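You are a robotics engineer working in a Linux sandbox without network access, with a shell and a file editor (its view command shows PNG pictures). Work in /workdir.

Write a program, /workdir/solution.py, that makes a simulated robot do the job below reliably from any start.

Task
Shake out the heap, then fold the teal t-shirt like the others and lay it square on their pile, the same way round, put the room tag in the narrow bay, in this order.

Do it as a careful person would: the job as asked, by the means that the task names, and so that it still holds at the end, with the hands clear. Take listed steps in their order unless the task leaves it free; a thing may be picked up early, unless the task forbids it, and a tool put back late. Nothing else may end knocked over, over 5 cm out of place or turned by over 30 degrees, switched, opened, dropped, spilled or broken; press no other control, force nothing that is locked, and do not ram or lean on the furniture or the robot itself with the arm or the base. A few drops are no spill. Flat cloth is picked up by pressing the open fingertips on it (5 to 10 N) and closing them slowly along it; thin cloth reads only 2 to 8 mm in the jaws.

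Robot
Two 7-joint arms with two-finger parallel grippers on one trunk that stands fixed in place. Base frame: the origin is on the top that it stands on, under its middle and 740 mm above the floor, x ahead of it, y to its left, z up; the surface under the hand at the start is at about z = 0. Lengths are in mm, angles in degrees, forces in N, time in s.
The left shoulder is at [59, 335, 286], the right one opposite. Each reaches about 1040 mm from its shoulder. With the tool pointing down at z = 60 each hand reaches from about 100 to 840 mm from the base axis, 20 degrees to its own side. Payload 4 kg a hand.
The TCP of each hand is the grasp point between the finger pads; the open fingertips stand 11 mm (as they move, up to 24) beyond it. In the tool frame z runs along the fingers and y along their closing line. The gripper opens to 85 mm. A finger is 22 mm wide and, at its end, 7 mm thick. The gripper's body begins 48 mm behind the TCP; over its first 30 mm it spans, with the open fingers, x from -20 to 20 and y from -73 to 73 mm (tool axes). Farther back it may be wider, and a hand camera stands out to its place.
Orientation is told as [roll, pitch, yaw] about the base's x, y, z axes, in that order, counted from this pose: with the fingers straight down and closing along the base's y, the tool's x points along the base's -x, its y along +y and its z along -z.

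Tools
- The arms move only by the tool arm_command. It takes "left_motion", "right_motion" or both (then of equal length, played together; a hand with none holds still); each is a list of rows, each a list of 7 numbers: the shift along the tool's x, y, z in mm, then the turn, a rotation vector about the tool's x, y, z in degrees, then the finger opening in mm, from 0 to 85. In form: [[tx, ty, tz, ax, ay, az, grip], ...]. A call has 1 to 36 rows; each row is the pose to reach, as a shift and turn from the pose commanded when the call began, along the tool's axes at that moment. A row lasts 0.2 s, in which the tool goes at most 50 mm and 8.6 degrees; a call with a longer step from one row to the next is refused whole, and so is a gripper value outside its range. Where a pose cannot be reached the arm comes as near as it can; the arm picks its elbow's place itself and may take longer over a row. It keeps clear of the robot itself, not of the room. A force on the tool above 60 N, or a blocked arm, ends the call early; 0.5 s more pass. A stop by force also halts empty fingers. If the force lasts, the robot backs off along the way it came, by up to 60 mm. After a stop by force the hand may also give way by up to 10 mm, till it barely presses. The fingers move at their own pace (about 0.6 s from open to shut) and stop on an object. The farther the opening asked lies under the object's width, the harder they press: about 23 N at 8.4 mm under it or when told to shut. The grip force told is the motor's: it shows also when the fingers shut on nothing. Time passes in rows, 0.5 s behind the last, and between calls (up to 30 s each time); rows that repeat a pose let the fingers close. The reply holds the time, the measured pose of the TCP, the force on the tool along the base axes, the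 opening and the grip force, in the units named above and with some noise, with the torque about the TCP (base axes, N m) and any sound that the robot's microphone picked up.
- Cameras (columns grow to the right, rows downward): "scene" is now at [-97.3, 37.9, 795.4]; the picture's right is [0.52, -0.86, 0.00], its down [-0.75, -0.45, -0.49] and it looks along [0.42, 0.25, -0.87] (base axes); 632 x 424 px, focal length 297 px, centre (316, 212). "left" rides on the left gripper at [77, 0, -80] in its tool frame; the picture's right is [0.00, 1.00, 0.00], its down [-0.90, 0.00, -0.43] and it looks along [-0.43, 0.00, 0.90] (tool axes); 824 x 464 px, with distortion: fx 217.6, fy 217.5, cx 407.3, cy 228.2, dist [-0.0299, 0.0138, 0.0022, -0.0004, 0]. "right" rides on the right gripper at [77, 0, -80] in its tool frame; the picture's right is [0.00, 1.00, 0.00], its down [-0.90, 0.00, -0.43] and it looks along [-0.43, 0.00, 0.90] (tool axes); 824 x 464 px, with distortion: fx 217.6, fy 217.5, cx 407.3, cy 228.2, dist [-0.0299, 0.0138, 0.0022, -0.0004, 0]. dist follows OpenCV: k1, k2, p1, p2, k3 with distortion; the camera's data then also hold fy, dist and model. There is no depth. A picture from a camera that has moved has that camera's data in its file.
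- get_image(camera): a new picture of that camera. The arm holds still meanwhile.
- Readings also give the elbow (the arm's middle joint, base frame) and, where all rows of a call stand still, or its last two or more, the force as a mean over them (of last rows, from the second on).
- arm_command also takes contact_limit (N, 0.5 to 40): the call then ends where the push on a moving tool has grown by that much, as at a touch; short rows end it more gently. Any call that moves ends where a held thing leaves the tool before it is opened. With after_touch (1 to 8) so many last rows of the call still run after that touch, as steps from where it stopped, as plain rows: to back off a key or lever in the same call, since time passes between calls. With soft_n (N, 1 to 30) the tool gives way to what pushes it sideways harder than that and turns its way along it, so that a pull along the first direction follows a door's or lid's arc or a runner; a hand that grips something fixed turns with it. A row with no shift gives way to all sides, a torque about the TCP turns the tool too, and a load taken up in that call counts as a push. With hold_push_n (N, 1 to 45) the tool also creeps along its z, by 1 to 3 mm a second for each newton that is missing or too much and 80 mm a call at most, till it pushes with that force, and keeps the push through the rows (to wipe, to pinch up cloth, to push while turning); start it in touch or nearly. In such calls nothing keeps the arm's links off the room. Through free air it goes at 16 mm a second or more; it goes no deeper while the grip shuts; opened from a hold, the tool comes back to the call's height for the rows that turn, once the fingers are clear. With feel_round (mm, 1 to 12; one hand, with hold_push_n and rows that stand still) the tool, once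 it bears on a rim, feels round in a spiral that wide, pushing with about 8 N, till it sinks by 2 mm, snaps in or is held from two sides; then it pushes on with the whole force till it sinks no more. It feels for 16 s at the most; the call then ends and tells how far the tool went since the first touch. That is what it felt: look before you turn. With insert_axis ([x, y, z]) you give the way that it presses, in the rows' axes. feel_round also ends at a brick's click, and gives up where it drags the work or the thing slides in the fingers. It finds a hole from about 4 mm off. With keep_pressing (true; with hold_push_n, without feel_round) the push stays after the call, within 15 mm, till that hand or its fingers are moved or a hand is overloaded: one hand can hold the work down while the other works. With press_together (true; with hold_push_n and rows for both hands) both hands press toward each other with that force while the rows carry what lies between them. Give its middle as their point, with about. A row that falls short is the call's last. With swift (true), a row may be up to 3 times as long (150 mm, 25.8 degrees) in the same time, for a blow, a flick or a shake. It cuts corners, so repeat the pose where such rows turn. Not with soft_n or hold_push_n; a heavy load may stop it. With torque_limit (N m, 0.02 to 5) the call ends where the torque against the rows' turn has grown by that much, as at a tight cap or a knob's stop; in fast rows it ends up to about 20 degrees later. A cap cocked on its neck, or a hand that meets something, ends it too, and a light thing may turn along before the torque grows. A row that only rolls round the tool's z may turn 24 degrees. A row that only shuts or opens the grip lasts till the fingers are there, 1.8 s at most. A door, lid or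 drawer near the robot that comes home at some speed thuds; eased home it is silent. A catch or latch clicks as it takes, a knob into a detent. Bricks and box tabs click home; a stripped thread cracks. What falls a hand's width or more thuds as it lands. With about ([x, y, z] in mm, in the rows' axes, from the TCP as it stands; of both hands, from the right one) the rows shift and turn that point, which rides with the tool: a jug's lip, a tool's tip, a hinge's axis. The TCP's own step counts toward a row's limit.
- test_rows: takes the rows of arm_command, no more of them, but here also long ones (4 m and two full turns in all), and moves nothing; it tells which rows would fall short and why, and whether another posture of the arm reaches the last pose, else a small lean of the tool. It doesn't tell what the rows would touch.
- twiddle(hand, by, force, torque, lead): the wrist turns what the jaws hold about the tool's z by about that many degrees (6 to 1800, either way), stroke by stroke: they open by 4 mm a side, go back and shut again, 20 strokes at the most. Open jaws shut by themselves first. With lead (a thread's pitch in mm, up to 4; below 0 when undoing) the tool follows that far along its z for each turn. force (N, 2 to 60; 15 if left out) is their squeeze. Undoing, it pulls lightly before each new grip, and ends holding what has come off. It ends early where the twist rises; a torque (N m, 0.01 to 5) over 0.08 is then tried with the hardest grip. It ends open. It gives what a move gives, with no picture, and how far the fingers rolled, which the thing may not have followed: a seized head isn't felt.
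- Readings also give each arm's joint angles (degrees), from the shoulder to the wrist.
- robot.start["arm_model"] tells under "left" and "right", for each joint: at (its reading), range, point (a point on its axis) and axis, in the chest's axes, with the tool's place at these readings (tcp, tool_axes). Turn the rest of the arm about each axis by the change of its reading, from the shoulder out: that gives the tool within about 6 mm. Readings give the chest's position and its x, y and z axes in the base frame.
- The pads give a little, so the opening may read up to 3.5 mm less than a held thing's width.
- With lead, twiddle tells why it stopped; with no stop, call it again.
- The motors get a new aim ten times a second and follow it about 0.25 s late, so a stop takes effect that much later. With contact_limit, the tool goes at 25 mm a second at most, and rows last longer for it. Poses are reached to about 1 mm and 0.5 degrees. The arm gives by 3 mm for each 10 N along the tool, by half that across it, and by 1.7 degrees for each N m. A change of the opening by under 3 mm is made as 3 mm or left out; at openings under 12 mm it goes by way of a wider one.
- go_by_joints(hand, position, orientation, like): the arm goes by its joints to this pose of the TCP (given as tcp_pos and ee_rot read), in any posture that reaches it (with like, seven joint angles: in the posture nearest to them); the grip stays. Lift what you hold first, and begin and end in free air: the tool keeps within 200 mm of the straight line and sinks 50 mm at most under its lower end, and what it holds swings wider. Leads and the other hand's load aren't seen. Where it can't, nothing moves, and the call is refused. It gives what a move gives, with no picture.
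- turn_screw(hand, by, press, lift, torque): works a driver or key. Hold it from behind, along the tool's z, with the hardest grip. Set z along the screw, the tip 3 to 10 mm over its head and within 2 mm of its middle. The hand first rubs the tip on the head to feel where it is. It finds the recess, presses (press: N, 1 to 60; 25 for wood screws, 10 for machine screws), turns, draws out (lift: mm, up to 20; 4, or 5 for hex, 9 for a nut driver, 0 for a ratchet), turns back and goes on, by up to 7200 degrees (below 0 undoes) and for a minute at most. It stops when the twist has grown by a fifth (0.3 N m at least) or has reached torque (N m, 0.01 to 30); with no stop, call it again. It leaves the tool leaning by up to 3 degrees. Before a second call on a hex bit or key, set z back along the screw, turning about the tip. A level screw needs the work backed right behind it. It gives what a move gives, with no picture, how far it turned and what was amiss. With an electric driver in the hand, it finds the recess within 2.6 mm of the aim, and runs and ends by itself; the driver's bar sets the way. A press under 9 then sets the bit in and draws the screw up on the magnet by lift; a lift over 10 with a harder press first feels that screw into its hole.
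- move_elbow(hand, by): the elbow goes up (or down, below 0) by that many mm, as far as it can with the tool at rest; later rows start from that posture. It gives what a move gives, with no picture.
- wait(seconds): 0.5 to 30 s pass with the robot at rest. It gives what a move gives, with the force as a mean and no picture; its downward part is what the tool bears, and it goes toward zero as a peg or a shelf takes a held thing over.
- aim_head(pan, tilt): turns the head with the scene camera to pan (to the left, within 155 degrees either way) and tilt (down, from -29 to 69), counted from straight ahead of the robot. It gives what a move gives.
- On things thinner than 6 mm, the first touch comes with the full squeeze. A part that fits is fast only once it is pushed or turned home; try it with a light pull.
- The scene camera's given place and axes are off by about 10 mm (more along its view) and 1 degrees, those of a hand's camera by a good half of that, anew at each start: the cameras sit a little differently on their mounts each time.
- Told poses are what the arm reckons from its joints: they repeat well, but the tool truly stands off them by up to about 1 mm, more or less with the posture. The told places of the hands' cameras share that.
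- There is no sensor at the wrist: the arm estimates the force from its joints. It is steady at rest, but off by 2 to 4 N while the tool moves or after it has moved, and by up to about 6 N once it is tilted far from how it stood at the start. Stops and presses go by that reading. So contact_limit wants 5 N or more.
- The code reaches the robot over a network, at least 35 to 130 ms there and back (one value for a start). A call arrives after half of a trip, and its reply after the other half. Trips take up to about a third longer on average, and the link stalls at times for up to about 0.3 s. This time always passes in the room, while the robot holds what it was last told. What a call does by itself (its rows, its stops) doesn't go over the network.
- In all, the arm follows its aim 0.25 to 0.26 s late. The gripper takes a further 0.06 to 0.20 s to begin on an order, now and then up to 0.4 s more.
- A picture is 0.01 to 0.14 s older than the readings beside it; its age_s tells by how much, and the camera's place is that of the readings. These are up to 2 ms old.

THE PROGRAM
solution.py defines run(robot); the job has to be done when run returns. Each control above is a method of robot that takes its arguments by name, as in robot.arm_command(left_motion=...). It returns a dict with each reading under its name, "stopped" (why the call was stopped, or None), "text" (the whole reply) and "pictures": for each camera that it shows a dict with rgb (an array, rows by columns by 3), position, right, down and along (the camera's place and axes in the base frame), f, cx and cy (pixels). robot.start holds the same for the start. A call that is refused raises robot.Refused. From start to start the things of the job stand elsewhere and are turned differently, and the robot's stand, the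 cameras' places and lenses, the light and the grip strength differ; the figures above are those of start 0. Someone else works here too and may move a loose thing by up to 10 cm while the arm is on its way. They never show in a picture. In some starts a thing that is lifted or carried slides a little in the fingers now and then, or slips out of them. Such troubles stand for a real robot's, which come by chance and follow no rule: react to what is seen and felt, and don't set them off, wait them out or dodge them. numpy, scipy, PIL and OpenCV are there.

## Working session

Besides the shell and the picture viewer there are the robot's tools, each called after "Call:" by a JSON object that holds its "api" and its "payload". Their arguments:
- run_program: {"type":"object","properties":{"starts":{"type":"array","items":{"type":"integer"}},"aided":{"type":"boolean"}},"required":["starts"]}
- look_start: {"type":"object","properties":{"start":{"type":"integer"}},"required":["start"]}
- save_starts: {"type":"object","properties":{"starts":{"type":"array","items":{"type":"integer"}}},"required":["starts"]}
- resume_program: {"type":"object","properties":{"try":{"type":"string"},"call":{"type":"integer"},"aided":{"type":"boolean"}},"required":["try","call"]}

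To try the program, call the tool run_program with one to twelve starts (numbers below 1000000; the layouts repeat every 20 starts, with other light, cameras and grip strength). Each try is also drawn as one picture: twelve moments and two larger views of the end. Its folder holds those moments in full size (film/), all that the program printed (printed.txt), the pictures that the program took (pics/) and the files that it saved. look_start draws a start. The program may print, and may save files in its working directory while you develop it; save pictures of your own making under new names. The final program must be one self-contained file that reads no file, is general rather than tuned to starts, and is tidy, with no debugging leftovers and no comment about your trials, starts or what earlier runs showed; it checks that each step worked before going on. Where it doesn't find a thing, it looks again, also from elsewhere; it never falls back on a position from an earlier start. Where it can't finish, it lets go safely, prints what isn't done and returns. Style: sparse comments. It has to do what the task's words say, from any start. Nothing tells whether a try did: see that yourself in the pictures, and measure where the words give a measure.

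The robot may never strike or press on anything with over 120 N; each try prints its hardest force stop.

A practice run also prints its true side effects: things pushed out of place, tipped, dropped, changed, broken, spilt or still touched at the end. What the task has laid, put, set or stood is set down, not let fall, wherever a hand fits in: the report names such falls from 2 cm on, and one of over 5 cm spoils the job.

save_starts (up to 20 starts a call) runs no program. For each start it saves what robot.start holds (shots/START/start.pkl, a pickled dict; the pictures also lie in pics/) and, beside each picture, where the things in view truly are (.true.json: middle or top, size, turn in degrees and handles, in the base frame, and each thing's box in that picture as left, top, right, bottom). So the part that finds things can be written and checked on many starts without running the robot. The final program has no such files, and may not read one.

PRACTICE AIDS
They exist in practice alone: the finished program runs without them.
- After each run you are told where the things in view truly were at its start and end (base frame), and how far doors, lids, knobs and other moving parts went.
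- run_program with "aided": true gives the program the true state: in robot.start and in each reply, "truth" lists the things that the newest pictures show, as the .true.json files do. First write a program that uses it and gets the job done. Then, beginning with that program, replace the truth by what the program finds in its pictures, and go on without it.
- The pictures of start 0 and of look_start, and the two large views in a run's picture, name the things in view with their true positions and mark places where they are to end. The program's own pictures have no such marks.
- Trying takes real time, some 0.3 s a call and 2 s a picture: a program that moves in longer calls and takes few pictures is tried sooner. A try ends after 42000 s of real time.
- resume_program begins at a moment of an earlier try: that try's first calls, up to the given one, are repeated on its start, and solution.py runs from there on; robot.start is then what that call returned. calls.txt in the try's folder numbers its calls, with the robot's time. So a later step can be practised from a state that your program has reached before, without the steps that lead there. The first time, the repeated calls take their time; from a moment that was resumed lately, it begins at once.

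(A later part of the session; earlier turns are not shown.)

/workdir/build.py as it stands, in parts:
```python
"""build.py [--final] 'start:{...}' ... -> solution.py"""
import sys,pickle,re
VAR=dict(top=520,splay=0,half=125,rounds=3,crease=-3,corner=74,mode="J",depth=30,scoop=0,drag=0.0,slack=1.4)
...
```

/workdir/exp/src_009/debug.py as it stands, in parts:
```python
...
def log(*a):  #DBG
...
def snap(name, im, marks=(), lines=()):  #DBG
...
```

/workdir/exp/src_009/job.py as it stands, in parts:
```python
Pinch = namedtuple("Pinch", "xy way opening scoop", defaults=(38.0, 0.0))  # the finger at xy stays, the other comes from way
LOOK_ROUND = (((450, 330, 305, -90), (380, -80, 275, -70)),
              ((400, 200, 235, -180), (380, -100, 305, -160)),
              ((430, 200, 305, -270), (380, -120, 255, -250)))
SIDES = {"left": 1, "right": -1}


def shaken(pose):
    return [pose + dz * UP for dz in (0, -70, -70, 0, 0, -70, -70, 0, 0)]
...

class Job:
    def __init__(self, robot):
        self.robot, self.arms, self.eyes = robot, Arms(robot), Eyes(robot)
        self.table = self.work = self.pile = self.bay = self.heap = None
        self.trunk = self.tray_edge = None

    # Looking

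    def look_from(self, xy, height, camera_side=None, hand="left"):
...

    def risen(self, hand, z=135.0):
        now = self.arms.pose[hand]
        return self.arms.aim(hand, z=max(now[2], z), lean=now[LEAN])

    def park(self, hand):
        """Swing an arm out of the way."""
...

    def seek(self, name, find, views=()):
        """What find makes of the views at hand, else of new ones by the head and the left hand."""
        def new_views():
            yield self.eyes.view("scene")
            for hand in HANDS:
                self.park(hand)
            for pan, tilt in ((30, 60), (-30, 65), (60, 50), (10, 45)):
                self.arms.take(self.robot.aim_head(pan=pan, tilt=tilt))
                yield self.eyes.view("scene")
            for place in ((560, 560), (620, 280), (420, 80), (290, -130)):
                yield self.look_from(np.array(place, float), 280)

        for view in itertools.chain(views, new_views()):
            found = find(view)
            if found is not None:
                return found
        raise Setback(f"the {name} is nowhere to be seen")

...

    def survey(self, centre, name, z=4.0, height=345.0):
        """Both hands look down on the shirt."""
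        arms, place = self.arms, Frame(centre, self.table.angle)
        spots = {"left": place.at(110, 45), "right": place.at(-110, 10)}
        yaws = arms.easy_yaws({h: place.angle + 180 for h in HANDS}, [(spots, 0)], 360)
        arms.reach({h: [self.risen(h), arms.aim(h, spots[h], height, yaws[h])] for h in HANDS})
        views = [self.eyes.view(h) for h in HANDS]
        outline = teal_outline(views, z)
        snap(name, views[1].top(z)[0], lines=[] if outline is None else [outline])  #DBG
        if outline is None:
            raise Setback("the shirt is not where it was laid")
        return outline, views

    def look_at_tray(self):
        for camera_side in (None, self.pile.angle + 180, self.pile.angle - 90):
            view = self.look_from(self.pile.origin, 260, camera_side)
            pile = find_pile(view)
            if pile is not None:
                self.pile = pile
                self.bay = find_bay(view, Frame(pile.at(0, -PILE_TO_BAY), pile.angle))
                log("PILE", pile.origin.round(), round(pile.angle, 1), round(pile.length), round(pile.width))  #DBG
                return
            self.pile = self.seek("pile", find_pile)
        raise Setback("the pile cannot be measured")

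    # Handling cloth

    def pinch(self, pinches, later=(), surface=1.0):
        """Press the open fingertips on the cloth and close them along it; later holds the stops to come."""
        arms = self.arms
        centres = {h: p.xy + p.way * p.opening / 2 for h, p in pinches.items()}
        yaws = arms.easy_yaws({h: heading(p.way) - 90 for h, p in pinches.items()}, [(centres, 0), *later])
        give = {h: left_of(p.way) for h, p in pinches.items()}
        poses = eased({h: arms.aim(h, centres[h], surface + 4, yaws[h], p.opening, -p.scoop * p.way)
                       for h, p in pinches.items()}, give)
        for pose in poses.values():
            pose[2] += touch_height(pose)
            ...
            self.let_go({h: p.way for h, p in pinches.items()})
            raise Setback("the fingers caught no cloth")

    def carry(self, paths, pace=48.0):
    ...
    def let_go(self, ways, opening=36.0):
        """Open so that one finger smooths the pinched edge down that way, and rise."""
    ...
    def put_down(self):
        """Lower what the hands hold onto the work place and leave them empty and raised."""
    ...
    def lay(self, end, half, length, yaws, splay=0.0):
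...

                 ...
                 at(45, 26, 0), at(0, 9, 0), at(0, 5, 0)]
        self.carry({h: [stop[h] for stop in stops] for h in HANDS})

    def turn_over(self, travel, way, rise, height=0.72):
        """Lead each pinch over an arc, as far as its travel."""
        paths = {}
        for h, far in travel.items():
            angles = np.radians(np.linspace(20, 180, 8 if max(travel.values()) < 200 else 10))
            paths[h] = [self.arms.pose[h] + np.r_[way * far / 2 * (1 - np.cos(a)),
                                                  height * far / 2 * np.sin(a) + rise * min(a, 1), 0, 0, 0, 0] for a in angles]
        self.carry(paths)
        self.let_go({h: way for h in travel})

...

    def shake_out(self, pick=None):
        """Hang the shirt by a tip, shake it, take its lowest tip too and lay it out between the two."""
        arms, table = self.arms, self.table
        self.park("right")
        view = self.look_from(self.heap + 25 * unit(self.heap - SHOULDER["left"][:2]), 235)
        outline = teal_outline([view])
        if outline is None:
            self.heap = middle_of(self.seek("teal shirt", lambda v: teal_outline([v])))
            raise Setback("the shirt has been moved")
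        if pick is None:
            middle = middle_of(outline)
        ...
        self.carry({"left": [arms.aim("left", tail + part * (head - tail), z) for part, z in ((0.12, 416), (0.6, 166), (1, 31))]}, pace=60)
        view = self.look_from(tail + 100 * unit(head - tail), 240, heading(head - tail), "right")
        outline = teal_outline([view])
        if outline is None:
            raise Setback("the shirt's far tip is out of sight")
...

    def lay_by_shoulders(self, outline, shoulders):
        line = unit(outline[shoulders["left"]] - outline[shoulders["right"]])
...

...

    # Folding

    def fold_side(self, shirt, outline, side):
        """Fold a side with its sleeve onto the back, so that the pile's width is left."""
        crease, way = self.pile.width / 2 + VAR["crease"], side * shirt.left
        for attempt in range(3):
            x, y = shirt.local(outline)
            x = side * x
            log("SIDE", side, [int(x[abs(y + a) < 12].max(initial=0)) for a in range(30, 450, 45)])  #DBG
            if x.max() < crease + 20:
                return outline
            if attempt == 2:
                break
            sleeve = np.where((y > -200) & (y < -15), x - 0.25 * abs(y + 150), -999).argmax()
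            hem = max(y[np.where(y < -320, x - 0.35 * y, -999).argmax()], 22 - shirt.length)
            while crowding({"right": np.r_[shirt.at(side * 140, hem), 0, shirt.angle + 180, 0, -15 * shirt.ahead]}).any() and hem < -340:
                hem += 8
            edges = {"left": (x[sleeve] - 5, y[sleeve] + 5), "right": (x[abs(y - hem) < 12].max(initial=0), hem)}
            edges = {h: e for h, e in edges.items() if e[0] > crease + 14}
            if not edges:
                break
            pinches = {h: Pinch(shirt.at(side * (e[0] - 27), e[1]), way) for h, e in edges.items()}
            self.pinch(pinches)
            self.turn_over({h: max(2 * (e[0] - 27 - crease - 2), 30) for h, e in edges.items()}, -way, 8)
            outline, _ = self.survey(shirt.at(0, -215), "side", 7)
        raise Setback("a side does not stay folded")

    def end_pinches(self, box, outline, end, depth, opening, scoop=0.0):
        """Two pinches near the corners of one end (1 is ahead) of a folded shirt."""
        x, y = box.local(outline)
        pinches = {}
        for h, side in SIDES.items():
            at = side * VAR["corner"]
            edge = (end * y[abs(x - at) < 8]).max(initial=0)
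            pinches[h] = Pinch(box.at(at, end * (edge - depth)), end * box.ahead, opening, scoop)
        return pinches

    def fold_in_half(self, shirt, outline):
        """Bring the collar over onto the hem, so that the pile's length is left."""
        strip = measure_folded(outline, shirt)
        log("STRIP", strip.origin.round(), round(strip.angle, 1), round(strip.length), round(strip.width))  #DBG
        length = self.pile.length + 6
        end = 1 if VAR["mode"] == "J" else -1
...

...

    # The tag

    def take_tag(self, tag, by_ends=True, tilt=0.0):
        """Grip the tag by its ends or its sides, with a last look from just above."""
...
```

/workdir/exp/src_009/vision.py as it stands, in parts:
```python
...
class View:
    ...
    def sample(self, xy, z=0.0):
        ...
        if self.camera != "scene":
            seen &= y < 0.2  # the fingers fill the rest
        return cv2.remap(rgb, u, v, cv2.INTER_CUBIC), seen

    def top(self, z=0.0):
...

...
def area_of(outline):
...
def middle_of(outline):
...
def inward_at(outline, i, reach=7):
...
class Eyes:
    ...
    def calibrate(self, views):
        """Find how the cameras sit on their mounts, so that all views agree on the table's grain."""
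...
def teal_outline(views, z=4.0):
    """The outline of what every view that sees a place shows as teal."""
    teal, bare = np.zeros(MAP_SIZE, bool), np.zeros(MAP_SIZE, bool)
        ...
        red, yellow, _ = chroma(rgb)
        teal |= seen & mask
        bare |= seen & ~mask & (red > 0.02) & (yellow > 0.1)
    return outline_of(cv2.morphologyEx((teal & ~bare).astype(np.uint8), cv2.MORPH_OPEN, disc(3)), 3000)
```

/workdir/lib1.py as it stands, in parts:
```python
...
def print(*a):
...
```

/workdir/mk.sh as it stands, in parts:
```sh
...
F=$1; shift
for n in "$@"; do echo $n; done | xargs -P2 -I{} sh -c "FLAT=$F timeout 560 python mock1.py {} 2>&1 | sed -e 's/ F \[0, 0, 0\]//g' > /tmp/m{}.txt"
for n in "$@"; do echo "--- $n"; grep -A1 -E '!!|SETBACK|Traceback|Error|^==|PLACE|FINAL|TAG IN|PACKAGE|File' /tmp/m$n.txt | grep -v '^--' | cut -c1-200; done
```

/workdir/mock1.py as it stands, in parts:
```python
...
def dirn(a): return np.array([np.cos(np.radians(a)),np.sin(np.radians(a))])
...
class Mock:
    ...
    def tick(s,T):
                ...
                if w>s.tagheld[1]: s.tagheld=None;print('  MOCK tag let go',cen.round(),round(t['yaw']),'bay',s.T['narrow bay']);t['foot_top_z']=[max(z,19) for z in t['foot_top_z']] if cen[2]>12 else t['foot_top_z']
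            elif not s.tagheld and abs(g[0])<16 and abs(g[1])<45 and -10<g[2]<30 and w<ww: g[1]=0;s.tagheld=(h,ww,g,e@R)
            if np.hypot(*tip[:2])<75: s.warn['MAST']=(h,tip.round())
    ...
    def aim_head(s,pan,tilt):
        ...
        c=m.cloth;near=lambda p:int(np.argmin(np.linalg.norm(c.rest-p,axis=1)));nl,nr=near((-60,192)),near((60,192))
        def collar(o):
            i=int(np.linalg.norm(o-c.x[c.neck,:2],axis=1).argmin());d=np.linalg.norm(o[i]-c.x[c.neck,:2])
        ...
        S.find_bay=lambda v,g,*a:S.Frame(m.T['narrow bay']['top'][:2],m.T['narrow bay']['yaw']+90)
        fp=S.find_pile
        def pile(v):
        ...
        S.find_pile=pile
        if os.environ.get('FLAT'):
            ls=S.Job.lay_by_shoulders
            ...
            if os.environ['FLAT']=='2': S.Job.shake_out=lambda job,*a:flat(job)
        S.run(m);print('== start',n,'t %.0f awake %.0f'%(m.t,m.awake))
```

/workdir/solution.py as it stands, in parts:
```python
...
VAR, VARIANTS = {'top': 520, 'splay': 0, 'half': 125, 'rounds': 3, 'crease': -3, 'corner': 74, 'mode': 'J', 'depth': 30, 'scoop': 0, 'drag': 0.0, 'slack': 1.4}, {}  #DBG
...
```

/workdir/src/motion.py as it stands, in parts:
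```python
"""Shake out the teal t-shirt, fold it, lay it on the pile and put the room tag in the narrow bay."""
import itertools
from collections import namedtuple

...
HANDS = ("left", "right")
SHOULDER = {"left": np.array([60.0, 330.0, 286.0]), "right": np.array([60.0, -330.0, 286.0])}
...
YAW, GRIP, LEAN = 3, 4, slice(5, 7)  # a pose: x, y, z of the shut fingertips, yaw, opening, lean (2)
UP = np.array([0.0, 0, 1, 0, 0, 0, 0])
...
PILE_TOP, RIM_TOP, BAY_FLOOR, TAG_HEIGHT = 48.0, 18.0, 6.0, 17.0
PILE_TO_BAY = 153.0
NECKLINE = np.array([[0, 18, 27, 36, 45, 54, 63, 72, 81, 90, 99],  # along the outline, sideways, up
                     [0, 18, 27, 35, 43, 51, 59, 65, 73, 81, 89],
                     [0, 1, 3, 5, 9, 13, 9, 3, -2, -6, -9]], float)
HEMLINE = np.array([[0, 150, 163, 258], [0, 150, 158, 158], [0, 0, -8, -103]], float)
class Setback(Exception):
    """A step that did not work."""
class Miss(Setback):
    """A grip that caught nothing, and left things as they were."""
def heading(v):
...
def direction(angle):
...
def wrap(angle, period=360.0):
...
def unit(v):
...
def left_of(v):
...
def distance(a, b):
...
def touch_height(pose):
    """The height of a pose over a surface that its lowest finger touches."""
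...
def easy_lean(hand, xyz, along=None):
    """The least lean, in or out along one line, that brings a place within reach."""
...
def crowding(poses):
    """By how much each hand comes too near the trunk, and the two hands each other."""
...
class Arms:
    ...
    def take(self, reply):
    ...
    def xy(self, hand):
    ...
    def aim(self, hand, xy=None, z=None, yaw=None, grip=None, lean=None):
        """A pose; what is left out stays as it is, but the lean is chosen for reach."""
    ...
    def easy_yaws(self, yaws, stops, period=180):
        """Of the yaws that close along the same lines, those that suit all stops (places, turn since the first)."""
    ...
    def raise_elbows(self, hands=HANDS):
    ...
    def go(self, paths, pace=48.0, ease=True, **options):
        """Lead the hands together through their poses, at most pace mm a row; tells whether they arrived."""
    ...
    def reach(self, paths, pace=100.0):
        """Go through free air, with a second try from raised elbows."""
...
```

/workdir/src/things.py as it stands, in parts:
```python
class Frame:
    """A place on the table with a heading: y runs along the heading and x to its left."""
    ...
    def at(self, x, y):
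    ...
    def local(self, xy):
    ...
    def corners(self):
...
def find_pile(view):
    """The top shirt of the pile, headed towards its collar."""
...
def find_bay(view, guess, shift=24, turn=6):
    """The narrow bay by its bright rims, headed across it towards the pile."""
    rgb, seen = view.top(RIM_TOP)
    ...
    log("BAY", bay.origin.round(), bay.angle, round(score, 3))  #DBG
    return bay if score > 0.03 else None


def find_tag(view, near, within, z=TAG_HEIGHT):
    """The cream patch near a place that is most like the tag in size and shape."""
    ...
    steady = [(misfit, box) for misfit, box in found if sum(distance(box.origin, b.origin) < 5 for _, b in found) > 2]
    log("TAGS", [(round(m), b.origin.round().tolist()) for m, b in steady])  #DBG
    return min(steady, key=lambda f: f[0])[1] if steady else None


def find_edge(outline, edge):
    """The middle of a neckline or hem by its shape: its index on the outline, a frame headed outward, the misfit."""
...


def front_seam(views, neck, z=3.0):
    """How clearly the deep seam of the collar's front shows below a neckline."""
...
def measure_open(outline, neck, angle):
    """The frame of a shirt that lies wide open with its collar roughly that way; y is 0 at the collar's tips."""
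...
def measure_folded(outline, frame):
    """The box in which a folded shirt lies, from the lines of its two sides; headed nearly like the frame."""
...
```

View /workdir/view/a.png

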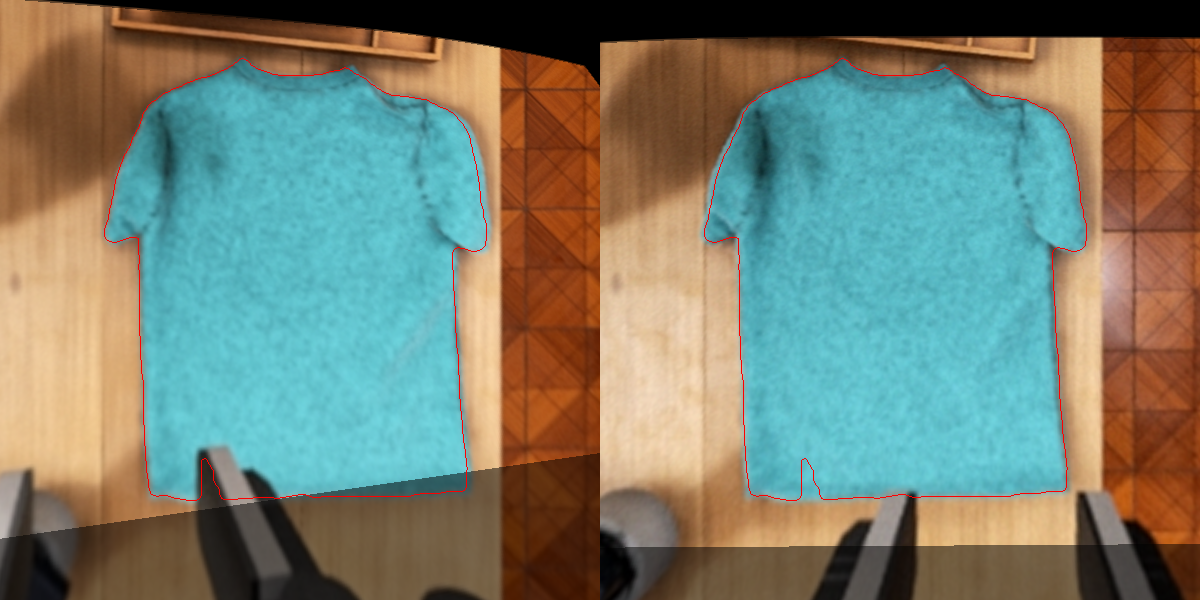

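```bash
cd /workdir && python - <<'E'
s=open('src/vision.py').read()
s=s.replace("seen &= y < 0.2  # the fingers fill the rest","seen &= y < 0.1 + np.clip(abs(x) - 0.55, 0, 0.1)  # the fingers hide the rest")
s=s.replace("        teal |= seen & mask\n","        teal |= mask\n")
s=s.replace('"""The outline of what every view that sees a place shows as teal."""','"""The outline of what some view shows as teal and none as bare."""')
open('src/vision.py','w').write(s)

s=open('src/job.py').read()
def cut(a,b,new):
    global s
    i=s.index(a);j=s.index(b,i) if b else len(s);s=s[:i]+new+s[j:]

cut('class Job:','    def risen(','''def walk_from(outline, i, way, far):
    """The indices along the outline from i on, till it is that far away."""
    walk = (i + way * np.arange(len(outline) // 2)) % len(outline)
    return walk[:np.argmax(np.r_[distance(outline[walk], outline[i]) > far, True]) + 1]


def in_reach_of_both(outline, holds):
    """Whether each hand can take its place without the arms crossing."""
    line = outline[holds["left"]] - outline[holds["right"]]
    return np.linalg.norm(line) > 205 and abs(wrap(heading(line) - 90)) < 78


class Job:
    def __init__(self, robot):
        self.robot, self.arms, self.eyes = robot, Arms(robot), Eyes(robot)
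        self.table = self.work = self.pile = self.heap = self.tag = None
        self.trunk = self.tray_edge = None
        self.shaken = False

    # Looking

    def look_from(self, xy, height, camera_side=None, hand="left"):
        """A view down on a place."""
        arms = self.arms
        side = heading(xy - SHOULDER[hand][:2]) if camera_side is None else camera_side
        stand = xy - 25 * direction(side)
        yaw = arms.easy_yaws({hand: side + 180}, [({hand: stand}, 0)], 360)[hand]
        arms.reach({hand: [self.risen(hand), arms.aim(hand, stand, height, yaw)]})
        return self.eyes.view(hand)

''')
cut('    def seek(','    def survey(','''    def seek(self, name, find, views=(), last_seen=None):
        """What find makes of the views at hand, else of new ones by the left hand and the head."""
        def new_views():
            if last_seen is not None:
                yield self.look_from(last_seen, 270)
            yield self.eyes.view("scene")
            for hand in HANDS:
                self.park(hand)
            for pan, tilt in ((30, 60), (-30, 65), (60, 50), (10, 45)):
                self.arms.take(self.robot.aim_head(pan=pan, tilt=tilt))
                yield self.eyes.view("scene")
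            for place in ((560, 560), (620, 280), (420, 80), (290, -130), (200, -260)):
                yield self.look_from(np.array(place, float), 280)

        for view in itertools.chain(views, new_views()):
            found = find(view)
            if found is not None:
                return found
        raise Setback(f"the {name} is nowhere to be seen")

    def look_round(self):
        views = [self.eyes.view(c, p) for c, p in self.robot.start["pictures"].items()]
        for stand in LOOK_ROUND:
            self.arms.go({h: [self.arms.aim(h, p[:2], p[2], p[3])] for h, p in zip(HANDS, stand)}, pace=100)
            views += [self.eyes.view(h) for h in HANDS]
        views = self.eyes.calibrate(views)
        head, hands = [v for v in views if v.camera == "scene"], [v for v in views if v.camera != "scene"]
        self.table = self.seek("table's edge", find_table, head + hands)
        self.pile = self.seek("pile", find_pile, hands + head)
        self.heap = middle_of(self.seek("teal shirt", find_shirt, hands + head))
        self.tag = next(filter(None, map(find_tag, head + hands)), None)
        self.choose_work_place()

    def choose_work_place(self):
        """Between the mast, the table's edge and the tray; the neckline is to lie at the origin."""
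        table = self.table
        self.trunk = table.local((0, 0))[0]
        x, y = table.local(Frame(self.pile.origin, self.pile.angle, 340, 226).corners())
        near = np.argsort(y)[:2]
        near = near[np.argsort(x[near])]
        self.tray_edge = np.interp([110, 330], x[near], y[near]).min()
        past_mast = np.sqrt(max(115 ** 2 - (333 - self.trunk) ** 2, 0))
        self.work = Frame(table.at(220, min(max(past_mast + 440, 500), self.tray_edge - 42)), table.angle)
        log("PLACE", "trunk", round(self.trunk), "tray", round(self.tray_edge), "top", table.local(self.work.origin)[1].round())  #DBG

''')
cut('    def survey(','    # Handling cloth','''    def survey(self, centre, name, z=4.0, height=345.0):
        """Both hands look down on the shirt."""
        arms, place = self.arms, Frame(centre, self.table.angle)
        spots = {"left": place.at(110, 45), "right": place.at(-110, 0)}
        yaws = arms.easy_yaws({h: place.angle + 180 for h in HANDS}, [(spots, 0)], 360)
        arms.reach({h: [self.risen(h), arms.aim(h, spots[h], height, yaws[h], 85 if h == "left" else 50)] for h in HANDS})
        views = [self.eyes.view(h) for h in HANDS]
        outline = teal_outline(views, z)
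        snap(name, views[1].top(z)[0], lines=[] if outline is None else [outline])  #DBG
        if outline is None:
            raise Setback("the shirt is not where it was laid")
        return outline, views

    def look_at_pile(self):
        self.pile = self.seek("pile", find_pile, last_seen=self.pile.origin)
        log("PILE", self.pile.origin.round(), round(self.pile.angle, 1), round(self.pile.length), round(self.pile.width))  #DBG

''')
s=s.replace('''            raise Setback("the fingers caught no cloth")''','''            raise Miss("the fingers caught no cloth")''')
s=s.replace('''    def turn_over(self, travel, way, rise, height=0.72):
        """Lead each pinch over an arc, as far as its travel."""
        paths = {}
        for h, far in travel.items():
            angles = np.radians(np.linspace(20, 180, 8 if max(travel.values()) < 200 else 10))
            paths[h] = [self.arms.pose[h] + np.r_[way * far / 2 * (1 - np.cos(a)),
                                                  height * far / 2 * np.sin(a) + rise * min(a, 1), 0, 0, 0, 0] for a in angles]
        self.carry(paths)
''','''    def turn_over(self, travel, way, rise, arc):
        """Lead each pinch over an arc, as far as its travel."""
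        self.carry({h: [self.arms.pose[h] + np.r_[way * far * ahead, far * up + rise * min(0.35 + 3 * ahead, 1), 0, 0, 0, 0]
                        for ahead, up in arc] for h, far in travel.items()})
''')
s=s.replace('''SIDES = {"left": 1, "right": -1}
''','''SIDES = {"left": 1, "right": -1}
ROUND_ARC = ((0.03, 0.12), (0.13, 0.24), (0.29, 0.33), (0.49, 0.36), (0.68, 0.34), (0.85, 0.26), (0.96, 0.14), (1, 0))
DRAWN_ARC = ((0.02, 0.08), (0.1, 0.2), (0.25, 0.33), (0.42, 0.4), (0.58, 0.35), (0.76, 0.18), (0.9, 0.05), (1, 0), (1, 0))
''')
cut('    def shake_out(','        if pick is None:','''    def shake_out(self, pick=None):
        """Hang the shirt by a tip, shake it, take its lowest tip too and lay it out between the two."""
        arms, table = self.arms, self.table
        self.park("right")
        view = self.look_from(self.heap + 50 * unit(self.heap - SHOULDER["left"][:2]), 270 if self.shaken else 235)
        outline = find_shirt(view)
        if outline is None:
            self.heap = middle_of(self.seek("teal shirt", find_shirt))
            raise Miss("the shirt has been moved")
''')
s=s.replace('''        view = self.look_from(tail + 100 * unit(head - tail), 240, heading(head - tail), "right")
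        outline = teal_outline([view])
''','''        self.shaken = True
        view = self.look_from(tail + 115 * unit(head - tail), 250, heading(head - tail), "right")
        outline = find_shirt(view)
''')
cut('    def lay_by_shoulders(','    # Folding','''    def lay_by(self, outline, holds, length, end):
        """Pinch an edge at two places, shake the shirt and lay it flat with that edge ahead."""
        line = unit(outline[holds["left"]] - outline[holds["right"]])
        turn = wrap(end.angle + 90 - heading(line))
        outward = -left_of(line) * np.sign(sum(left_of(line) @ inward_at(outline, i) for i in holds.values()))
        half = distance(outline[holds["left"]], outline[holds["right"]]) / 2
        self.pinch({h: Pinch(outline[i] - 27 * outward, outward, 36) for h, i in holds.items()},
                   [({h: end.at(half * side, y) for h, side in SIDES.items()}, turn) for y in (0, -420)])
        half = distance(self.arms.xy("left"), self.arms.xy("right")) / 2
        self.lay(end, half, length, {h: self.arms.pose[h][YAW] + turn for h in HANDS}, VAR["splay"])
        self.let_go({h: end.ahead for h in HANDS})

    def open_further(self, outline, collar, back_up):
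        """One step towards a shirt that lies open: by its shoulders, else by its hem, else by a tip."""
        work = self.work
        if collar is not None:
            way = 1 if back_up else -1  # the left hand takes the wearer's left side
            holds = {h: walk_from(outline, collar, side * way, VAR["half"])[-1] for h, side in SIDES.items()}
            if in_reach_of_both(outline, holds):
                return self.lay_by(outline, holds, 380, Frame(work.at(0, -30), work.angle))
            return self.shake_out(outline[walk_from(outline, collar, way, 230)[-1]])
        hem, _, misfit = find_edge(outline, HEMLINE)
        ends = sorted((walk_from(outline, hem, way, 132)[-1] for way in (1, -1)), key=lambda i: -outline[i, 1])
        holds = dict(zip(HANDS, ends))
        if misfit < 6.5 and in_reach_of_both(outline, holds):
            return self.lay_by(outline, holds, 400, Frame(work.at(-35, -10), work.angle))
        return self.shake_out(outline[work.local(outline)[1].argmin()])

    def spread(self):
        """Get the shirt to lie open on its front, with its collar away from the robot."""
        relaid = 0
        for _ in range(VAR["rounds"]):
            with contextlib.suppress(Miss):
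                if not self.shaken:
                    self.shake_out()
                outline, views = self.survey(self.work.at(0, -215), "open")
                self.heap = middle_of(outline)
                collar, neck, misfit = find_edge(outline, NECKLINE)
                seam = front_seam(views, neck) if misfit < 2.7 else None
                log("SEAM", seam)  #DBG
                back_up = seam is not None and seam < 0.8
                shirt = measure_open(outline, neck, self.work.angle) if back_up else None
                if shirt is not None and distance(shirt.origin, self.work.origin) < 60:
                    if find_edge(outline, HEMLINE)[2] < 7 or relaid >= 1:
                        return shirt, outline
                    relaid += 1
                self.open_further(outline, None if seam is None else collar, back_up)
        raise Setback("the shirt does not come to lie open")

''')
cut('    def fold_side(','    # The tag','''    def fold_side(self, shirt, outline, side):
        """Fold a side with its sleeve onto the back, so that the pile's width is left."""
        crease, way = self.pile.width / 2 + VAR["crease"], side * shirt.left
        for attempt in range(4):
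            x, y = shirt.local(outline)
            x = side * x
            log("SIDE", side, [int(x[abs(y + a) < 12].max(initial=0)) for a in range(30, 450, 45)])  #DBG
            if x.max() < crease + 20:
                return outline
            sleeve = np.where((y > -200) & (y < -15), x - 0.25 * abs(y + 150), -999).argmax()
            hem = max(y[np.where(y < -320, x - 0.35 * y, -999).argmax()], 22 - shirt.length)
            while hem < -340 and crowding({"right": np.r_[shirt.at(side * 150, hem), 0, shirt.angle + 180, 0, -20 * shirt.ahead]}).any():
                hem += 8
            edges = {"left": (x[sleeve] - 5, y[sleeve] + 5), "right": (x[abs(y - hem) < 12].max(initial=0), hem)}
            edges = {h: e for h, e in edges.items() if e[0] > crease + 14}
            if not edges or attempt == 3:
                break
            with contextlib.suppress(Miss):
                self.pinch({h: Pinch(shirt.at(side * (e[0] - 27), e[1]), way, 38, 4 * attempt) for h, e in edges.items()})
                self.turn_over({h: max(2 * (e[0] - 27 - crease - 2), 30) for h, e in edges.items()}, -way, 8, ROUND_ARC)
            outline, _ = self.survey(shirt.at(0, -215), "side", 7)
        raise Setback("a side does not stay folded")

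    def fold_in_half(self, shirt, outline):
        """Bring the collar over onto the hem, so that the pile's length is left."""
        for attempt in range(3):
            strip = measure_folded(outline, shirt)
            log("STRIP", strip.origin.round(), round(strip.angle, 1), round(strip.length), round(strip.width))  #DBG
            if strip.length < 400 or abs(strip.width - self.pile.width) > 22:
                break
            pinches = corner_pinches(strip, outline, 32, 42, 4 * attempt)
            spots = {h: strip.local(p.xy) for h, p in pinches.items()}
            crease = strip.length / 2 - self.pile.length - VAR["over"]
            try:
                self.pinch(pinches, [({h: strip.at(x, 2 * crease - y) for h, (x, y) in spots.items()}, 0)], 3)
            except Miss:
                outline, _ = self.survey(strip.origin, "side", 7)
                continue
            self.turn_over({h: 2 * (y - crease) for h, (x, y) in spots.items()}, -strip.ahead, 14, DRAWN_ARC if VAR["drawn"] else ROUND_ARC)
            return Frame(strip.at(0, crease - self.pile.length / 2), strip.angle)
        raise Setback("the shirt does not fold in half")

    def measure_package(self, frame, outline, views):
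        """The folded shirt's box, headed towards its fold, if it is like those on the pile."""
        package = measure_folded(outline, frame)
        x, y = package.local(outline)
        full = area_of(outline) / package.length / package.width
        log("PACKAGE", package.origin.round(), round(package.angle, 1), round(package.length), round(package.width), "x", x.min().round(), x.max().round(), "full %.2f" % full)  #DBG
        if abs(package.length - self.pile.length - 10) > 30 or abs(package.width - self.pile.width - 5) > 28:
            raise Setback("the folded shirt is not of the pile's size")
        return package

    def drape(self, package, outline, floor, attempt):
        """Take the package by its fold, and draw it onto the pile from the collar's end."""
        arms, depth, bite = self.arms, VAR["depth"], VAR["bite"]
        goal = Frame(self.pile.origin, self.pile.angle + 180)
        turn = wrap(goal.angle - package.angle)
        pinches = corner_pinches(package, outline, depth, depth + 14, VAR["scoop"] + 4 * attempt)
        spots = {h: np.array(package.local(p.xy + (depth - bite) * p.way)) for h, p in pinches.items()}
        hang = package.length / 2 + np.mean([y for x, y in spots.values()])
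        self.pinch(pinches, [({h: goal.at(x, y - back) for h, (x, y) in spots.items()}, turn) for back in (0, hang)], floor + 5)
        held = {h: arms.pose[h].copy() for h in HANDS}

        def turned(places, z, angle):
            spin = Rotation.from_euler("z", angle, degrees=True).as_matrix()[:2, :2]
            return {h: arms.aim(h, places[h], z, held[h][YAW] + angle, lean=spin @ held[h][LEAN]) for h in HANDS}

        def over_pile(back, z):
            return turned({h: goal.at(x, y - back) for h, (x, y) in spots.items()}, z, wrap(goal.angle - package.angle))

        def on_the_way(part, z, share):
            start, end = (np.mean([p[:2] for p in poses.values()], 0) for poses in (held, over_pile(hang + 25, z)))
            frame = Frame(start + part * (end - start), package.angle + share * turn)
            outward = frame.at(CORNER, 0) - SHOULDER["left"][:2]
            frame.origin += max(205 + 0.65 * z - np.linalg.norm(outward), 0) * unit(unit(outward) + package.ahead)
            return turned({h: frame.at(side * CORNER, 0) for h, side in SIDES.items()}, z, share * turn)

        high, drag = PILE_TOP + hang + 30, VAR["drag"]
        self.carry(by_hand([on_the_way(0, floor + 30, 0), on_the_way(drag / 2, floor + 0.55 * hang, 0), on_the_way(drag, floor + hang + 25, 0),
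                            on_the_way(0.5, high, 0.4), on_the_way(0.8, high, 0.8), over_pile(hang + 25, high)]), pace=45)
        arms.raise_elbows()
        pile = next(filter(None, (find_pile(self.eyes.view(camera)) for camera in Eyes.CAMERAS)), None)
        log("PILE AGAIN", pile and (np.round(self.pile.local(pile.origin)), round(wrap(pile.angle - self.pile.angle), 1)))  #DBG
        if pile is not None and distance(pile.origin, self.pile.origin) > 15:
            self.pile = Frame(pile.origin, self.pile.angle + wrap(pile.angle - self.pile.angle, 180), pile.length, pile.width)
            goal = Frame(self.pile.origin, self.pile.angle + 180)
        stops = [over_pile(hang + 20, PILE_TOP + hang + 8)]
        stops += [over_pile((hang + 15) * (1 - t), PILE_TOP + 12 + (hang - 12) * (1 - t ** VAR["slack"]))
                  for t in (0.15, 0.35, 0.55, 0.75, 0.9, 1, 1)]
        self.carry(by_hand(stops), pace=35)
        self.let_go({h: goal.ahead for h in HANDS}, depth + 10)
        arms.go({h: [self.risen(h, 200)] for h in HANDS})

    def stack(self, frame):
        """Lay the folded shirt on the pile, and again if its edges are not over the pile's."""
        floor = 0.0
        for attempt in range(3):
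            if not floor:
                outline, views = self.survey(frame.origin, "half", 12, 260)
                package = self.measure_package(frame, outline, views)
                self.park("right")  #DBG
                self.look_at_pile()
            try:
                self.drape(package, outline, floor, attempt)
                floor = PILE_TOP
            except Miss:
                if not floor:
                    continue
            pile = self.pile
            self.heap = pile.origin
            self.park("right")
            views = [self.look_from(pile.origin, 280)]
            outline = teal_outline(views, PILE_TOP + 10)
            if outline is None:
                break
            snap("final", views[0].top(PILE_TOP + 10)[0], lines=[outline, pile.corners()])  #DBG
            package = self.measure_package(Frame(pile.origin, pile.angle + 180), outline, views)
            x, y = pile.local(outline)
            beyond = np.array([x.max(), -x.min(), y.max(), -y.min()]) - np.repeat([pile.width, pile.length], 2) / 2 - 4
            log("FINAL", "beyond (left right collar fold)", beyond.round(), "box", np.round(pile.local(package.origin)), round(wrap(package.angle - pile.angle, 180), 1))  #DBG
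            if abs(beyond).max() < VAR["tol"]:
                return
        raise Setback("the shirt does not lie square on the pile")

    def do_shirt(self):
        shirt, outline = self.spread()
        for side in (-1, 1):
            outline = self.fold_side(shirt, outline, side)
        self.stack(self.fold_in_half(shirt, outline))

''')
s=s.replace('''def walk_from(''','''def corner_pinches(box, outline, depth, opening, scoop):
    """Two pinches across the far end of a folded shirt, near its corners."""
    x, y = box.local(outline)
    return {h: Pinch(box.at(side * CORNER, y[abs(x - side * CORNER) < 8].max(initial=0) - depth), box.ahead, opening, scoop)
            for h, side in SIDES.items()}


def by_hand(stops):
    return {h: [stop[h] for stop in stops] for h in HANDS}


def walk_from(''')
s=s.replace("        self.carry({h: [stop[h] for stop in stops] for h in HANDS})\n","        self.carry(by_hand(stops))\n")
s=s.replace('SIDES = {"left": 1, "right": -1}\n','SIDES = {"left": 1, "right": -1}\nCORNER = 74.0\n')
cut('    def take_tag(',None,'''    def take_tag(self, tag, yaw, lean, by_ends):
        """Grip the tag by its ends or its sides, with a last look from just above; tells the height of the grip."""
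        arms, width = self.arms, 74 if by_ends else 31
        offset = np.zeros(2) if by_ends else -0.75 * lean
        for height in (110, 70, 70, 70):
            yaw += wrap(tag.angle - 90 * by_ends - yaw, 180)
            arms.reach({"left": [arms.aim("left", tag.origin + offset, height, yaw, min(width + 25, 85), lean)]})
            seen = find_tag(self.eyes.view("left"), tag.origin, 150)
            log("TAG", seen and (seen.origin.round(1), round(seen.angle), round(seen.length), round(seen.width)))  #DBG
            if seen is None:
                raise Miss("the tag is not where it was")
            shift, turn = seen.origin - tag.origin, wrap(seen.angle - tag.angle, 180)
            self.tag = tag = seen
            if np.linalg.norm(shift) > 30:
                raise Miss("the tag has been moved")
            if np.linalg.norm(shift) < 8 and abs(turn) < 6 and height < 100:
                break
        else:
            raise Miss("the tag does not lie still")
        pose = arms.aim("left", tag.origin + offset, 0, yaw + turn, width, lean)
        pose[2], pose[GRIP] = 4 + touch_height(pose), arms.pose["left"][GRIP]
        arms.go({"left": [pose + 22 * UP]}, ease=False)
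        if not arms.go({"left": [pose]}, ease=False, contact_limit=10):
            raise Miss("a finger came down on the tag")
        pose[GRIP] = width - 12
        arms.go({"left": [pose] * 3}, ease=False)
        if abs(arms.width("left") - width) > 7:
            raise Miss("the fingers missed the tag")
        return pose[2]

    def set_down(self, pose):
        """Lower the tag till it stands, and let go."""
        arms = self.arms
        self.carry({"left": [pose + 24 * UP]})
        arms.go({"left": [pose - 2 * UP]}, ease=False, contact_limit=6)
        if arms.pose["left"][2] > pose[2] + 7:
            raise Setback("the tag does not go down to the bottom")
        free = arms.aim("left", grip=min(arms.width("left") + 20, 85), lean=arms.pose["left"][LEAN])
        arms.go({"left": [free] * 3 + [free + 90 * UP]}, ease=False)

    def look_at_bay(self):
        """The narrow bay, at whichever end of the pile it is."""
        def find(view):
            bays = [find_bay(view, Frame(self.pile.at(0, -end * PILE_TO_BAY), self.pile.angle + 90 - 90 * end)) for end in (1, -1)]
            bay, score = max(bays, key=lambda found: found[1])
            if score < 0.075:
                bay, score = find_bay(view, bays[0][0], 110, 20)
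            return bay if score > 0.075 else None

        return self.seek("narrow bay", find, last_seen=self.pile.at(0, -60))

    def do_tag(self):
        arms = self.arms
        self.park("right")
        bay = self.look_at_bay()
        self.tag = tag = self.seek("room tag", find_tag, [self.eyes.view("scene")], self.tag and self.tag.origin)
        if distance(tag.origin, SHOULDER["right"][:2]) < 135:  # too near the other arm's foot for wide open jaws
            lean = -20 * tag.ahead * np.sign(tag.ahead @ (tag.origin - SHOULDER["right"][:2]))
            self.take_tag(tag, arms.easy_yaws({"left": tag.angle}, [({"left": tag.origin}, 0)])["left"], lean, False)
            held = arms.pose["left"].copy()
            shift = np.r_[self.work.at(0, -330) - held[:2], 0, 0, 0, 0, 0]
            self.carry({"left": [held + 25 * UP, held + shift + 25 * UP]})
            self.set_down(held + shift)
            self.tag = tag = Frame(self.tag.origin + shift[:2], self.tag.angle)
        along = -45 * np.sign(bay.left @ bay.origin)
        spot = bay.at(along, 0)
        tilt = easy_lean("left", np.r_[spot, 10], bay.ahead) @ bay.ahead
        yaw = arms.easy_yaws({"left": bay.angle}, [({"left": spot}, 0)], 360)["left"]
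        first = yaw + wrap(tag.angle - 90 - yaw, 180)
        arms.reach({"left": [self.risen("left"), arms.aim("left", tag.origin, 170, first)]})
        z = self.take_tag(tag, first, tilt * direction(first), True)
        lean = tilt * bay.ahead
        before = spot + 190 * unit(self.work.at(0, -200) - spot)
        self.carry({"left": [self.risen("left", 40), arms.aim("left", before, 45, yaw, lean=lean),
                             arms.aim("left", (before + spot) / 2, 115, yaw, lean=lean), arms.aim("left", spot, 130, yaw, lean=lean)]})
        arms.raise_elbows(["left"])
        seen, score = find_bay(self.eyes.view("left"), bay, 110, 20)
        bay = seen if score > 0.06 else bay
        pose = arms.aim("left", bay.at(along, 0), z + BAY_FLOOR, yaw + wrap(bay.angle - yaw), lean=lean)
        self.carry({"left": [pose + 90 * UP]})
        self.set_down(pose)
        arms.go({"left": [self.risen("left", 150)]})
        view = self.eyes.view("left")
        self.tag = tag = find_tag(view, pose[:2], 100, BAY_FLOOR + TAG_HEIGHT)
        log("TAG IN BAY", tag and (np.round(bay.local(tag.origin)), round(wrap(tag.angle - bay.angle - 90, 180))))  #DBG
        if tag is None or (abs(np.array(bay.local(tag.corners()))).max(1) > (112, 32)).any():
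            raise Setback("the tag does not lie in the narrow bay")


def run(robot):
    job = Job(robot)
    VAR.update(VARIANTS.get(tuple(int(round(x)) for x in robot.start["left_tcp_pos"][:2]), {})); log("VARIANT", VAR)  #DBG
    job.look_round()
    for step, tries in ((job.do_shirt, VAR["tries"]), (job.do_tag, 3)):
        for _ in range(tries):
            try:
                step()
                break
            except (Setback, robot.Refused) as why:
                log("SETBACK", why)  #DBG
                print("Not done:", why)
                job.put_down()
    job.park("left")
''')
open('src/job.py','w').write(s)

s=open('src/motion.py').read()
s=s.replace("import itertools\n","import contextlib\nimport itertools\n")
open('src/motion.py','w').write(s)
s=open('src/things.py').read()
s=s.replace("    return bay if score > 0.03 else None","    return bay, score")
s=s.replace('headed across it towards the pile."""','headed across it towards the pile, and how well they show."""')
s=s.replace("def find_tag(view, near, within, z=TAG_HEIGHT):","def find_tag(view, near=(300, 0), within=900, z=TAG_HEIGHT):")
s=s.replace('''def find_edge(''','''def find_shirt(view):
    return teal_outline([view])


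def find_edge(''')
s=s.replace('''    log("TAGS", [(round(m), b.origin.round().tolist()) for m, b in steady])  #DBG
''','')
open('src/things.py','w').write(s)
s=open('build.py').read()
import re
s=re.sub(r'VAR=dict\(.*\)\n','VAR=dict(splay=0,half=128,rounds=5,crease=-3,depth=30,bite=16,scoop=10,drag=0.0,slack=1.2,over=18,drawn=1,tol=19,tries=1)\n',s,1)
open('build.py','w').write(s)
s=open('mock1.py').read()
a=s.index("        def collar(o):");b=s.index("        fp=S.find_pile")
s=s[:a]+'''        fe=S.find_edge;hm=near((0,-224))
        def edge(o,E):
            if E is not S.NECKLINE: r=fe(o,E);return r[0],r[1],r[2]/1.6
            i=int(np.linalg.norm(o-c.x[c.neck,:2],axis=1).argmin());d=np.linalg.norm(o[i]-c.x[c.neck,:2])
            return i,S.Frame(o[i],S.heading(-S.inward_at(o,i,20))),1 if d<25 else 6
        S.find_edge=edge;S.front_seam=lambda v,neck:0.3 if (c.x[nl,:2]-c.x[nr,:2])@neck.left>0 else 1.3
        S.find_bay=lambda v,g,*a:(S.Frame(m.T['narrow bay']['top'][:2],m.T['narrow bay']['yaw']+90),.1)
'''+s[b:]
a=s.index("        if os.environ.get('FLAT'):");b=s.index("        S.run(m)")
s=s[:a]+'''        F=os.environ.get('FLAT')
        if F:
            ls=S.Job.lay_by
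            def flat(job,state='open'):
                r=c.rest.copy();o=job.work.at(0,-195);z=np.ones(len(r));job.shaken=True
                if state=='flap': k=r[:,1]>80;r[k,1]=160-r[k,1];z[k]=3;o=job.table.at(max(job.trunk-225,130)+45,job.tray_edge-75-80)
                if state=='near': r[:,1]*=-1;o=job.work.at(-35,17-224)
                c.x=np.c_[o+r[:,1:]*dirn(46)-r[:,:1]*dirn(136),z];c.v*=0
            def lay(job,o,h,length,end): ls(job,o,h,length,end);flat(job,'open' if length<390 else 'near')
            S.Job.lay_by=lay
            if F in '23': S.Job.shake_out=lambda job,*a:flat(job,'open' if F=='2' else 'flap')
'''+s[b:]
s=s.replace("abs(g[0])<16 and","abs(g[0])<24 and")
open('mock1.py','w').write(s)
E
python build.py && time sh mk.sh 3 0 2 13 11 | grep -v '^MOVE'
```

```text
--- 0
PLACE trunk 335 tray 590 top 548.0
  !!SHORT left 15 19 [153. 123. 479.] 4 1 30 [ -1.   2. -68.  77.   1. 117. -22.]
  !!SHORT left 15 19 [130. 142. 458.] 11 1 56 [ -60.    0. -129.   84.    4.  115.  -23.]
SETBACK the shirt does not fold in half
Not done: the shirt does not fold in half
TAG IN BAY (array([45.,  0.]), 0)
== start 0 t 113 awake 30
--- 2
PLACE trunk 386 tray 561 top 519.0
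  !! {'MAST': ('left', array([ 70.,  21., 386.]))}
PACKAGE [246.   3.] 48.3 240 169 x -90.0 95.0 full 0.92
PACKAGE [604. 379.] 676.7 238 207 x -108.0 107.0 full 0.83
FINAL beyond (left right collar fold) [  6.  22. -21.  20.] box [ -7. -20.] -5.3
PACKAGE [593. 367.] 673.9 265 216 x -122.0 118.0 full 0.77
SETBACK the folded shirt is not of the pile's size
Not done: the folded shirt is not of the pile's size
TAG IN BAY (array([45.,  0.]), 0)
== start 2 t 164 awake 57
--- 13
PLACE trunk 485 tray 465 top 423.0
  !! {'STRETCH': 25}
  !! {'STRETCH': 25}
PACKAGE [ 249. -136.] 48.6 240 173 x -95.0 94.0 full 0.93
PACKAGE [599. 238.] 666.9 239 197 x -103.0 100.0 full 0.93
FINAL beyond (left right collar fold) [ 12.   2. -14.  27.] box [  4. -21.] -0.2
  !! {'HANDS': (10, [711.0, 215.0, 40.0], [604.0, 119.0, 40.0])}
PACKAGE [605. 248.] 663.3 245 208 x -116.0 114.0 full 0.89
FINAL beyond (left right collar fold) [ 11.  32. -10.  31.] box [ -7. -16.] -3.8
  !! {'HANDS': (6, [724.0, 211.0, 40.0], [603.0, 142.0, 38.0])}
PACKAGE [604. 240.] 658.1 241 216 x -130.0 123.0 full 0.85
SETBACK the folded shirt is not of the pile's size
Not done: the folded shirt is not of the pile's size
TAG IN BAY (array([45., -0.]), 0)
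== start 13 t 198 awake 69
--- 11
PLACE trunk 435 tray 568 top 500.0
PACKAGE [265. -45.] 46.9 237 177 x -94.0 95.0 full 0.93
PACKAGE [654. 353.] 326.2 227 205 x -105.0 104.0 full 0.93
FINAL beyond (left right collar fold) [ 10.  11. -11.  19.] box [ -1. -14.] -2.9
  !! {'HANDS': (3, [779.0, 366.0, 40.0], [697.0, 256.0, 37.0])}
  !! {'STRETCH': 25}
PACKAGE [665. 347.] 320.2 241 208 x -122.0 109.0 full 0.84
FINAL beyond (left right collar fold) [ 18.  17. -25.  20.] box [ -1. -27.] -8.9
  !! {'HANDS': (2, [758.0, 363.0, 69.0], [689.0, 254.0, 37.0])}
  !! {'STRETCH': 27}
  !! {'STRETCH': 27}
PACKAGE [648. 343.] 328.3 251 208 x -108.0 123.0 full 0.82
FINAL beyond (left right collar fold) [25. 17. -2. 26.] box [ 11. -14.] -0.8
SETBACK the shirt does not lie square on the pile
Not done: the shirt does not lie square on the pile
TAG IN BAY None
SETBACK the tag does not lie in the narrow bay
Not done: the tag does not lie in the narrow bay
SETBACK the room tag is nowhere to be seen
Not done: the room tag is nowhere to be seen
SETBACK the room tag is nowhere to be seen
Not done: the room tag is nowhere to be seen
== start 11 t 235 awake 67<stdin>:460: DeprecationWarning: 'count' is passed as positional argument

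real	1m1.946s
user	1m51.929s
sys	0m1.507s
```

```bash
cd /workdir && grep -E 'SIDE|STRIP|OPEN|HEM|SHORT' -A1 /tmp/m0.txt | grep -v -E '^--|TRUTH' | cut -c1-220; grep -h -E '^MOVE.*hold_push' /tmp/m2.txt | cut -c1-200
```

```text
HEM 1.87 14.45
MOVE 6 {'swift': True} t=19.4 miss 0 l [176, 135, 90, -224, -5, 5] w 36.0 q[39,17,-21,134,7,38,-21] r [369, -53, 89, -224, 0, 0] w 36.0 q[68,32,38,110,-27,47,-60] 
  !!SHORT left 15 19 [153. 123. 479.] 4 1 30 [ -1.   2. -68.  77.   1. 117. -22.]
MOVE 19 {'swift': True} t=27.8 miss 0 l [77, 55, 406, -225, -9, 15] w 2.4 q[29,18,-70,77,5,110,-54] r [267, -136, 406, -225, -21, 2] w 2.4 q[66,9,46,80,-16,112,-69] 
  !!SHORT left 15 19 [130. 142. 458.] 11 1 56 [ -60.    0. -129.   84.    4.  115.  -23.]
MOVE 19 {'swift': True} t=48.2 miss 0 l [55, 77, 386, -225, -17, 19] w 2.4 q[-68,-12,-130,84,-15,113,-19] r [240, -108, 386, -225, -21, -4] w 2.4 q[74,11,45,82,-15,110,-76] 
OPEN sides [ 155. -156.] angle 45.7 46 y -417.0 16.0 hem -414.0 x -203.0 203.0 area 139271
HEM 1.95 12.87
SIDE -1 [155, 177, 202, 190, 161, 155, 156, 156, 156, 156]
MOVE 5 {'swift': True} t=59.7 miss 0 l [518, 88, 89, -134, 0, 0] w 38.0 q[-139,-42,-153,87,-21,56,-54] r [297, -79, 88, -134, 0, 0] w 38.0 q[61,23,20,122,-12,37,12] 
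SIDE -1 [77, 77, 77, 78, 78, 79, 79, 79, 78, 79]
SIDE 1 [154, 173, 199, 190, 162, 154, 153, 154, 153, 153]
MOVE 5 {'swift': True} t=71.6 miss 0 l [247, 349, 92, -134, -12, -12] w 38.0 q[-164,-24,-129,134,-27,52,10] r [86, 127, 89, -134, 0, 0] w 38.0 q[102,34,23,101,-17,48,-25] 
SIDE 1 [81, 79, 79, 78, 79, 79, 78, 79, 78, 77]
STRIP [323. 160.] 46.0 442 157
SETBACK the shirt does not fold in half
MOVE 8 {'hold_push_n': 7} t=15.2 miss 5 l [183, 111, -1, -224, -2, 2] w 2.4 q[49,33,-14,140,35,12,-51] r [376, -74, -1, -224, 0, 0] w 2.4 q[58,41,27,115,-35,32,-50] 
MOVE 8 {'hold_push_n': 7} t=35.5 miss 7 l [155, 50, -1, -224, -9, 8] w 2.4 q[66,37,1,124,-10,30,-13] r [343, -130, -1, -224, 0, 0] w 2.4 q[53,37,25,126,-38,24,-41] 
MOVE 8 {'hold_push_n': 7} t=54.0 miss 5 l [515, 45, -1, -134, 0, 0] w 2.4 q[39,50,13,87,-14,45,-67] r [299, -123, -1, -134, 0, 0] w 2.4 q[49,34,11,131,-23,17,28] 
MOVE 8 {'hold_push_n': 7} t=65.9 miss 8 l [276, 281, -1, -134, -12, -11] w 2.4 q[6,35,12,138,-41,26,-2] r [115, 58, -1, -134, 1, 1] w 2.4 q[95,38,17,119,-24,25,-14] 
MOVE 8 {'hold_push_n': 7} t=78.0 miss 7 l [414, 289, -1, -223, 2, -2] w 2.4 q[9,35,6,127,-19,17,58] r [519, 187, -1, -223, -4, 4] w 2.4 q[57,72,41,41,-45,78,-73] 
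MOVE 8 {'hold_push_n': 7} t=97.2 miss 13 l [249, 117, -1, -42, -5, -9] w 2.4 q[53,34,23,141,-77,23,-97] r [347, 7, -1, -42, -11, -4] w 2.4 q[54,47,13,96,-19,50,108] 
MOVE 8 {'hold_push_n': 7} t=121.4 miss 19 l [698, 392, 47, -133, -10, 10] w 2.4 q[9,69,34,38,-20,86,-37] r [619, 272, 47, -133, 3, 23] w 2.4 q[45,75,25,24,-43,68,16] 
```

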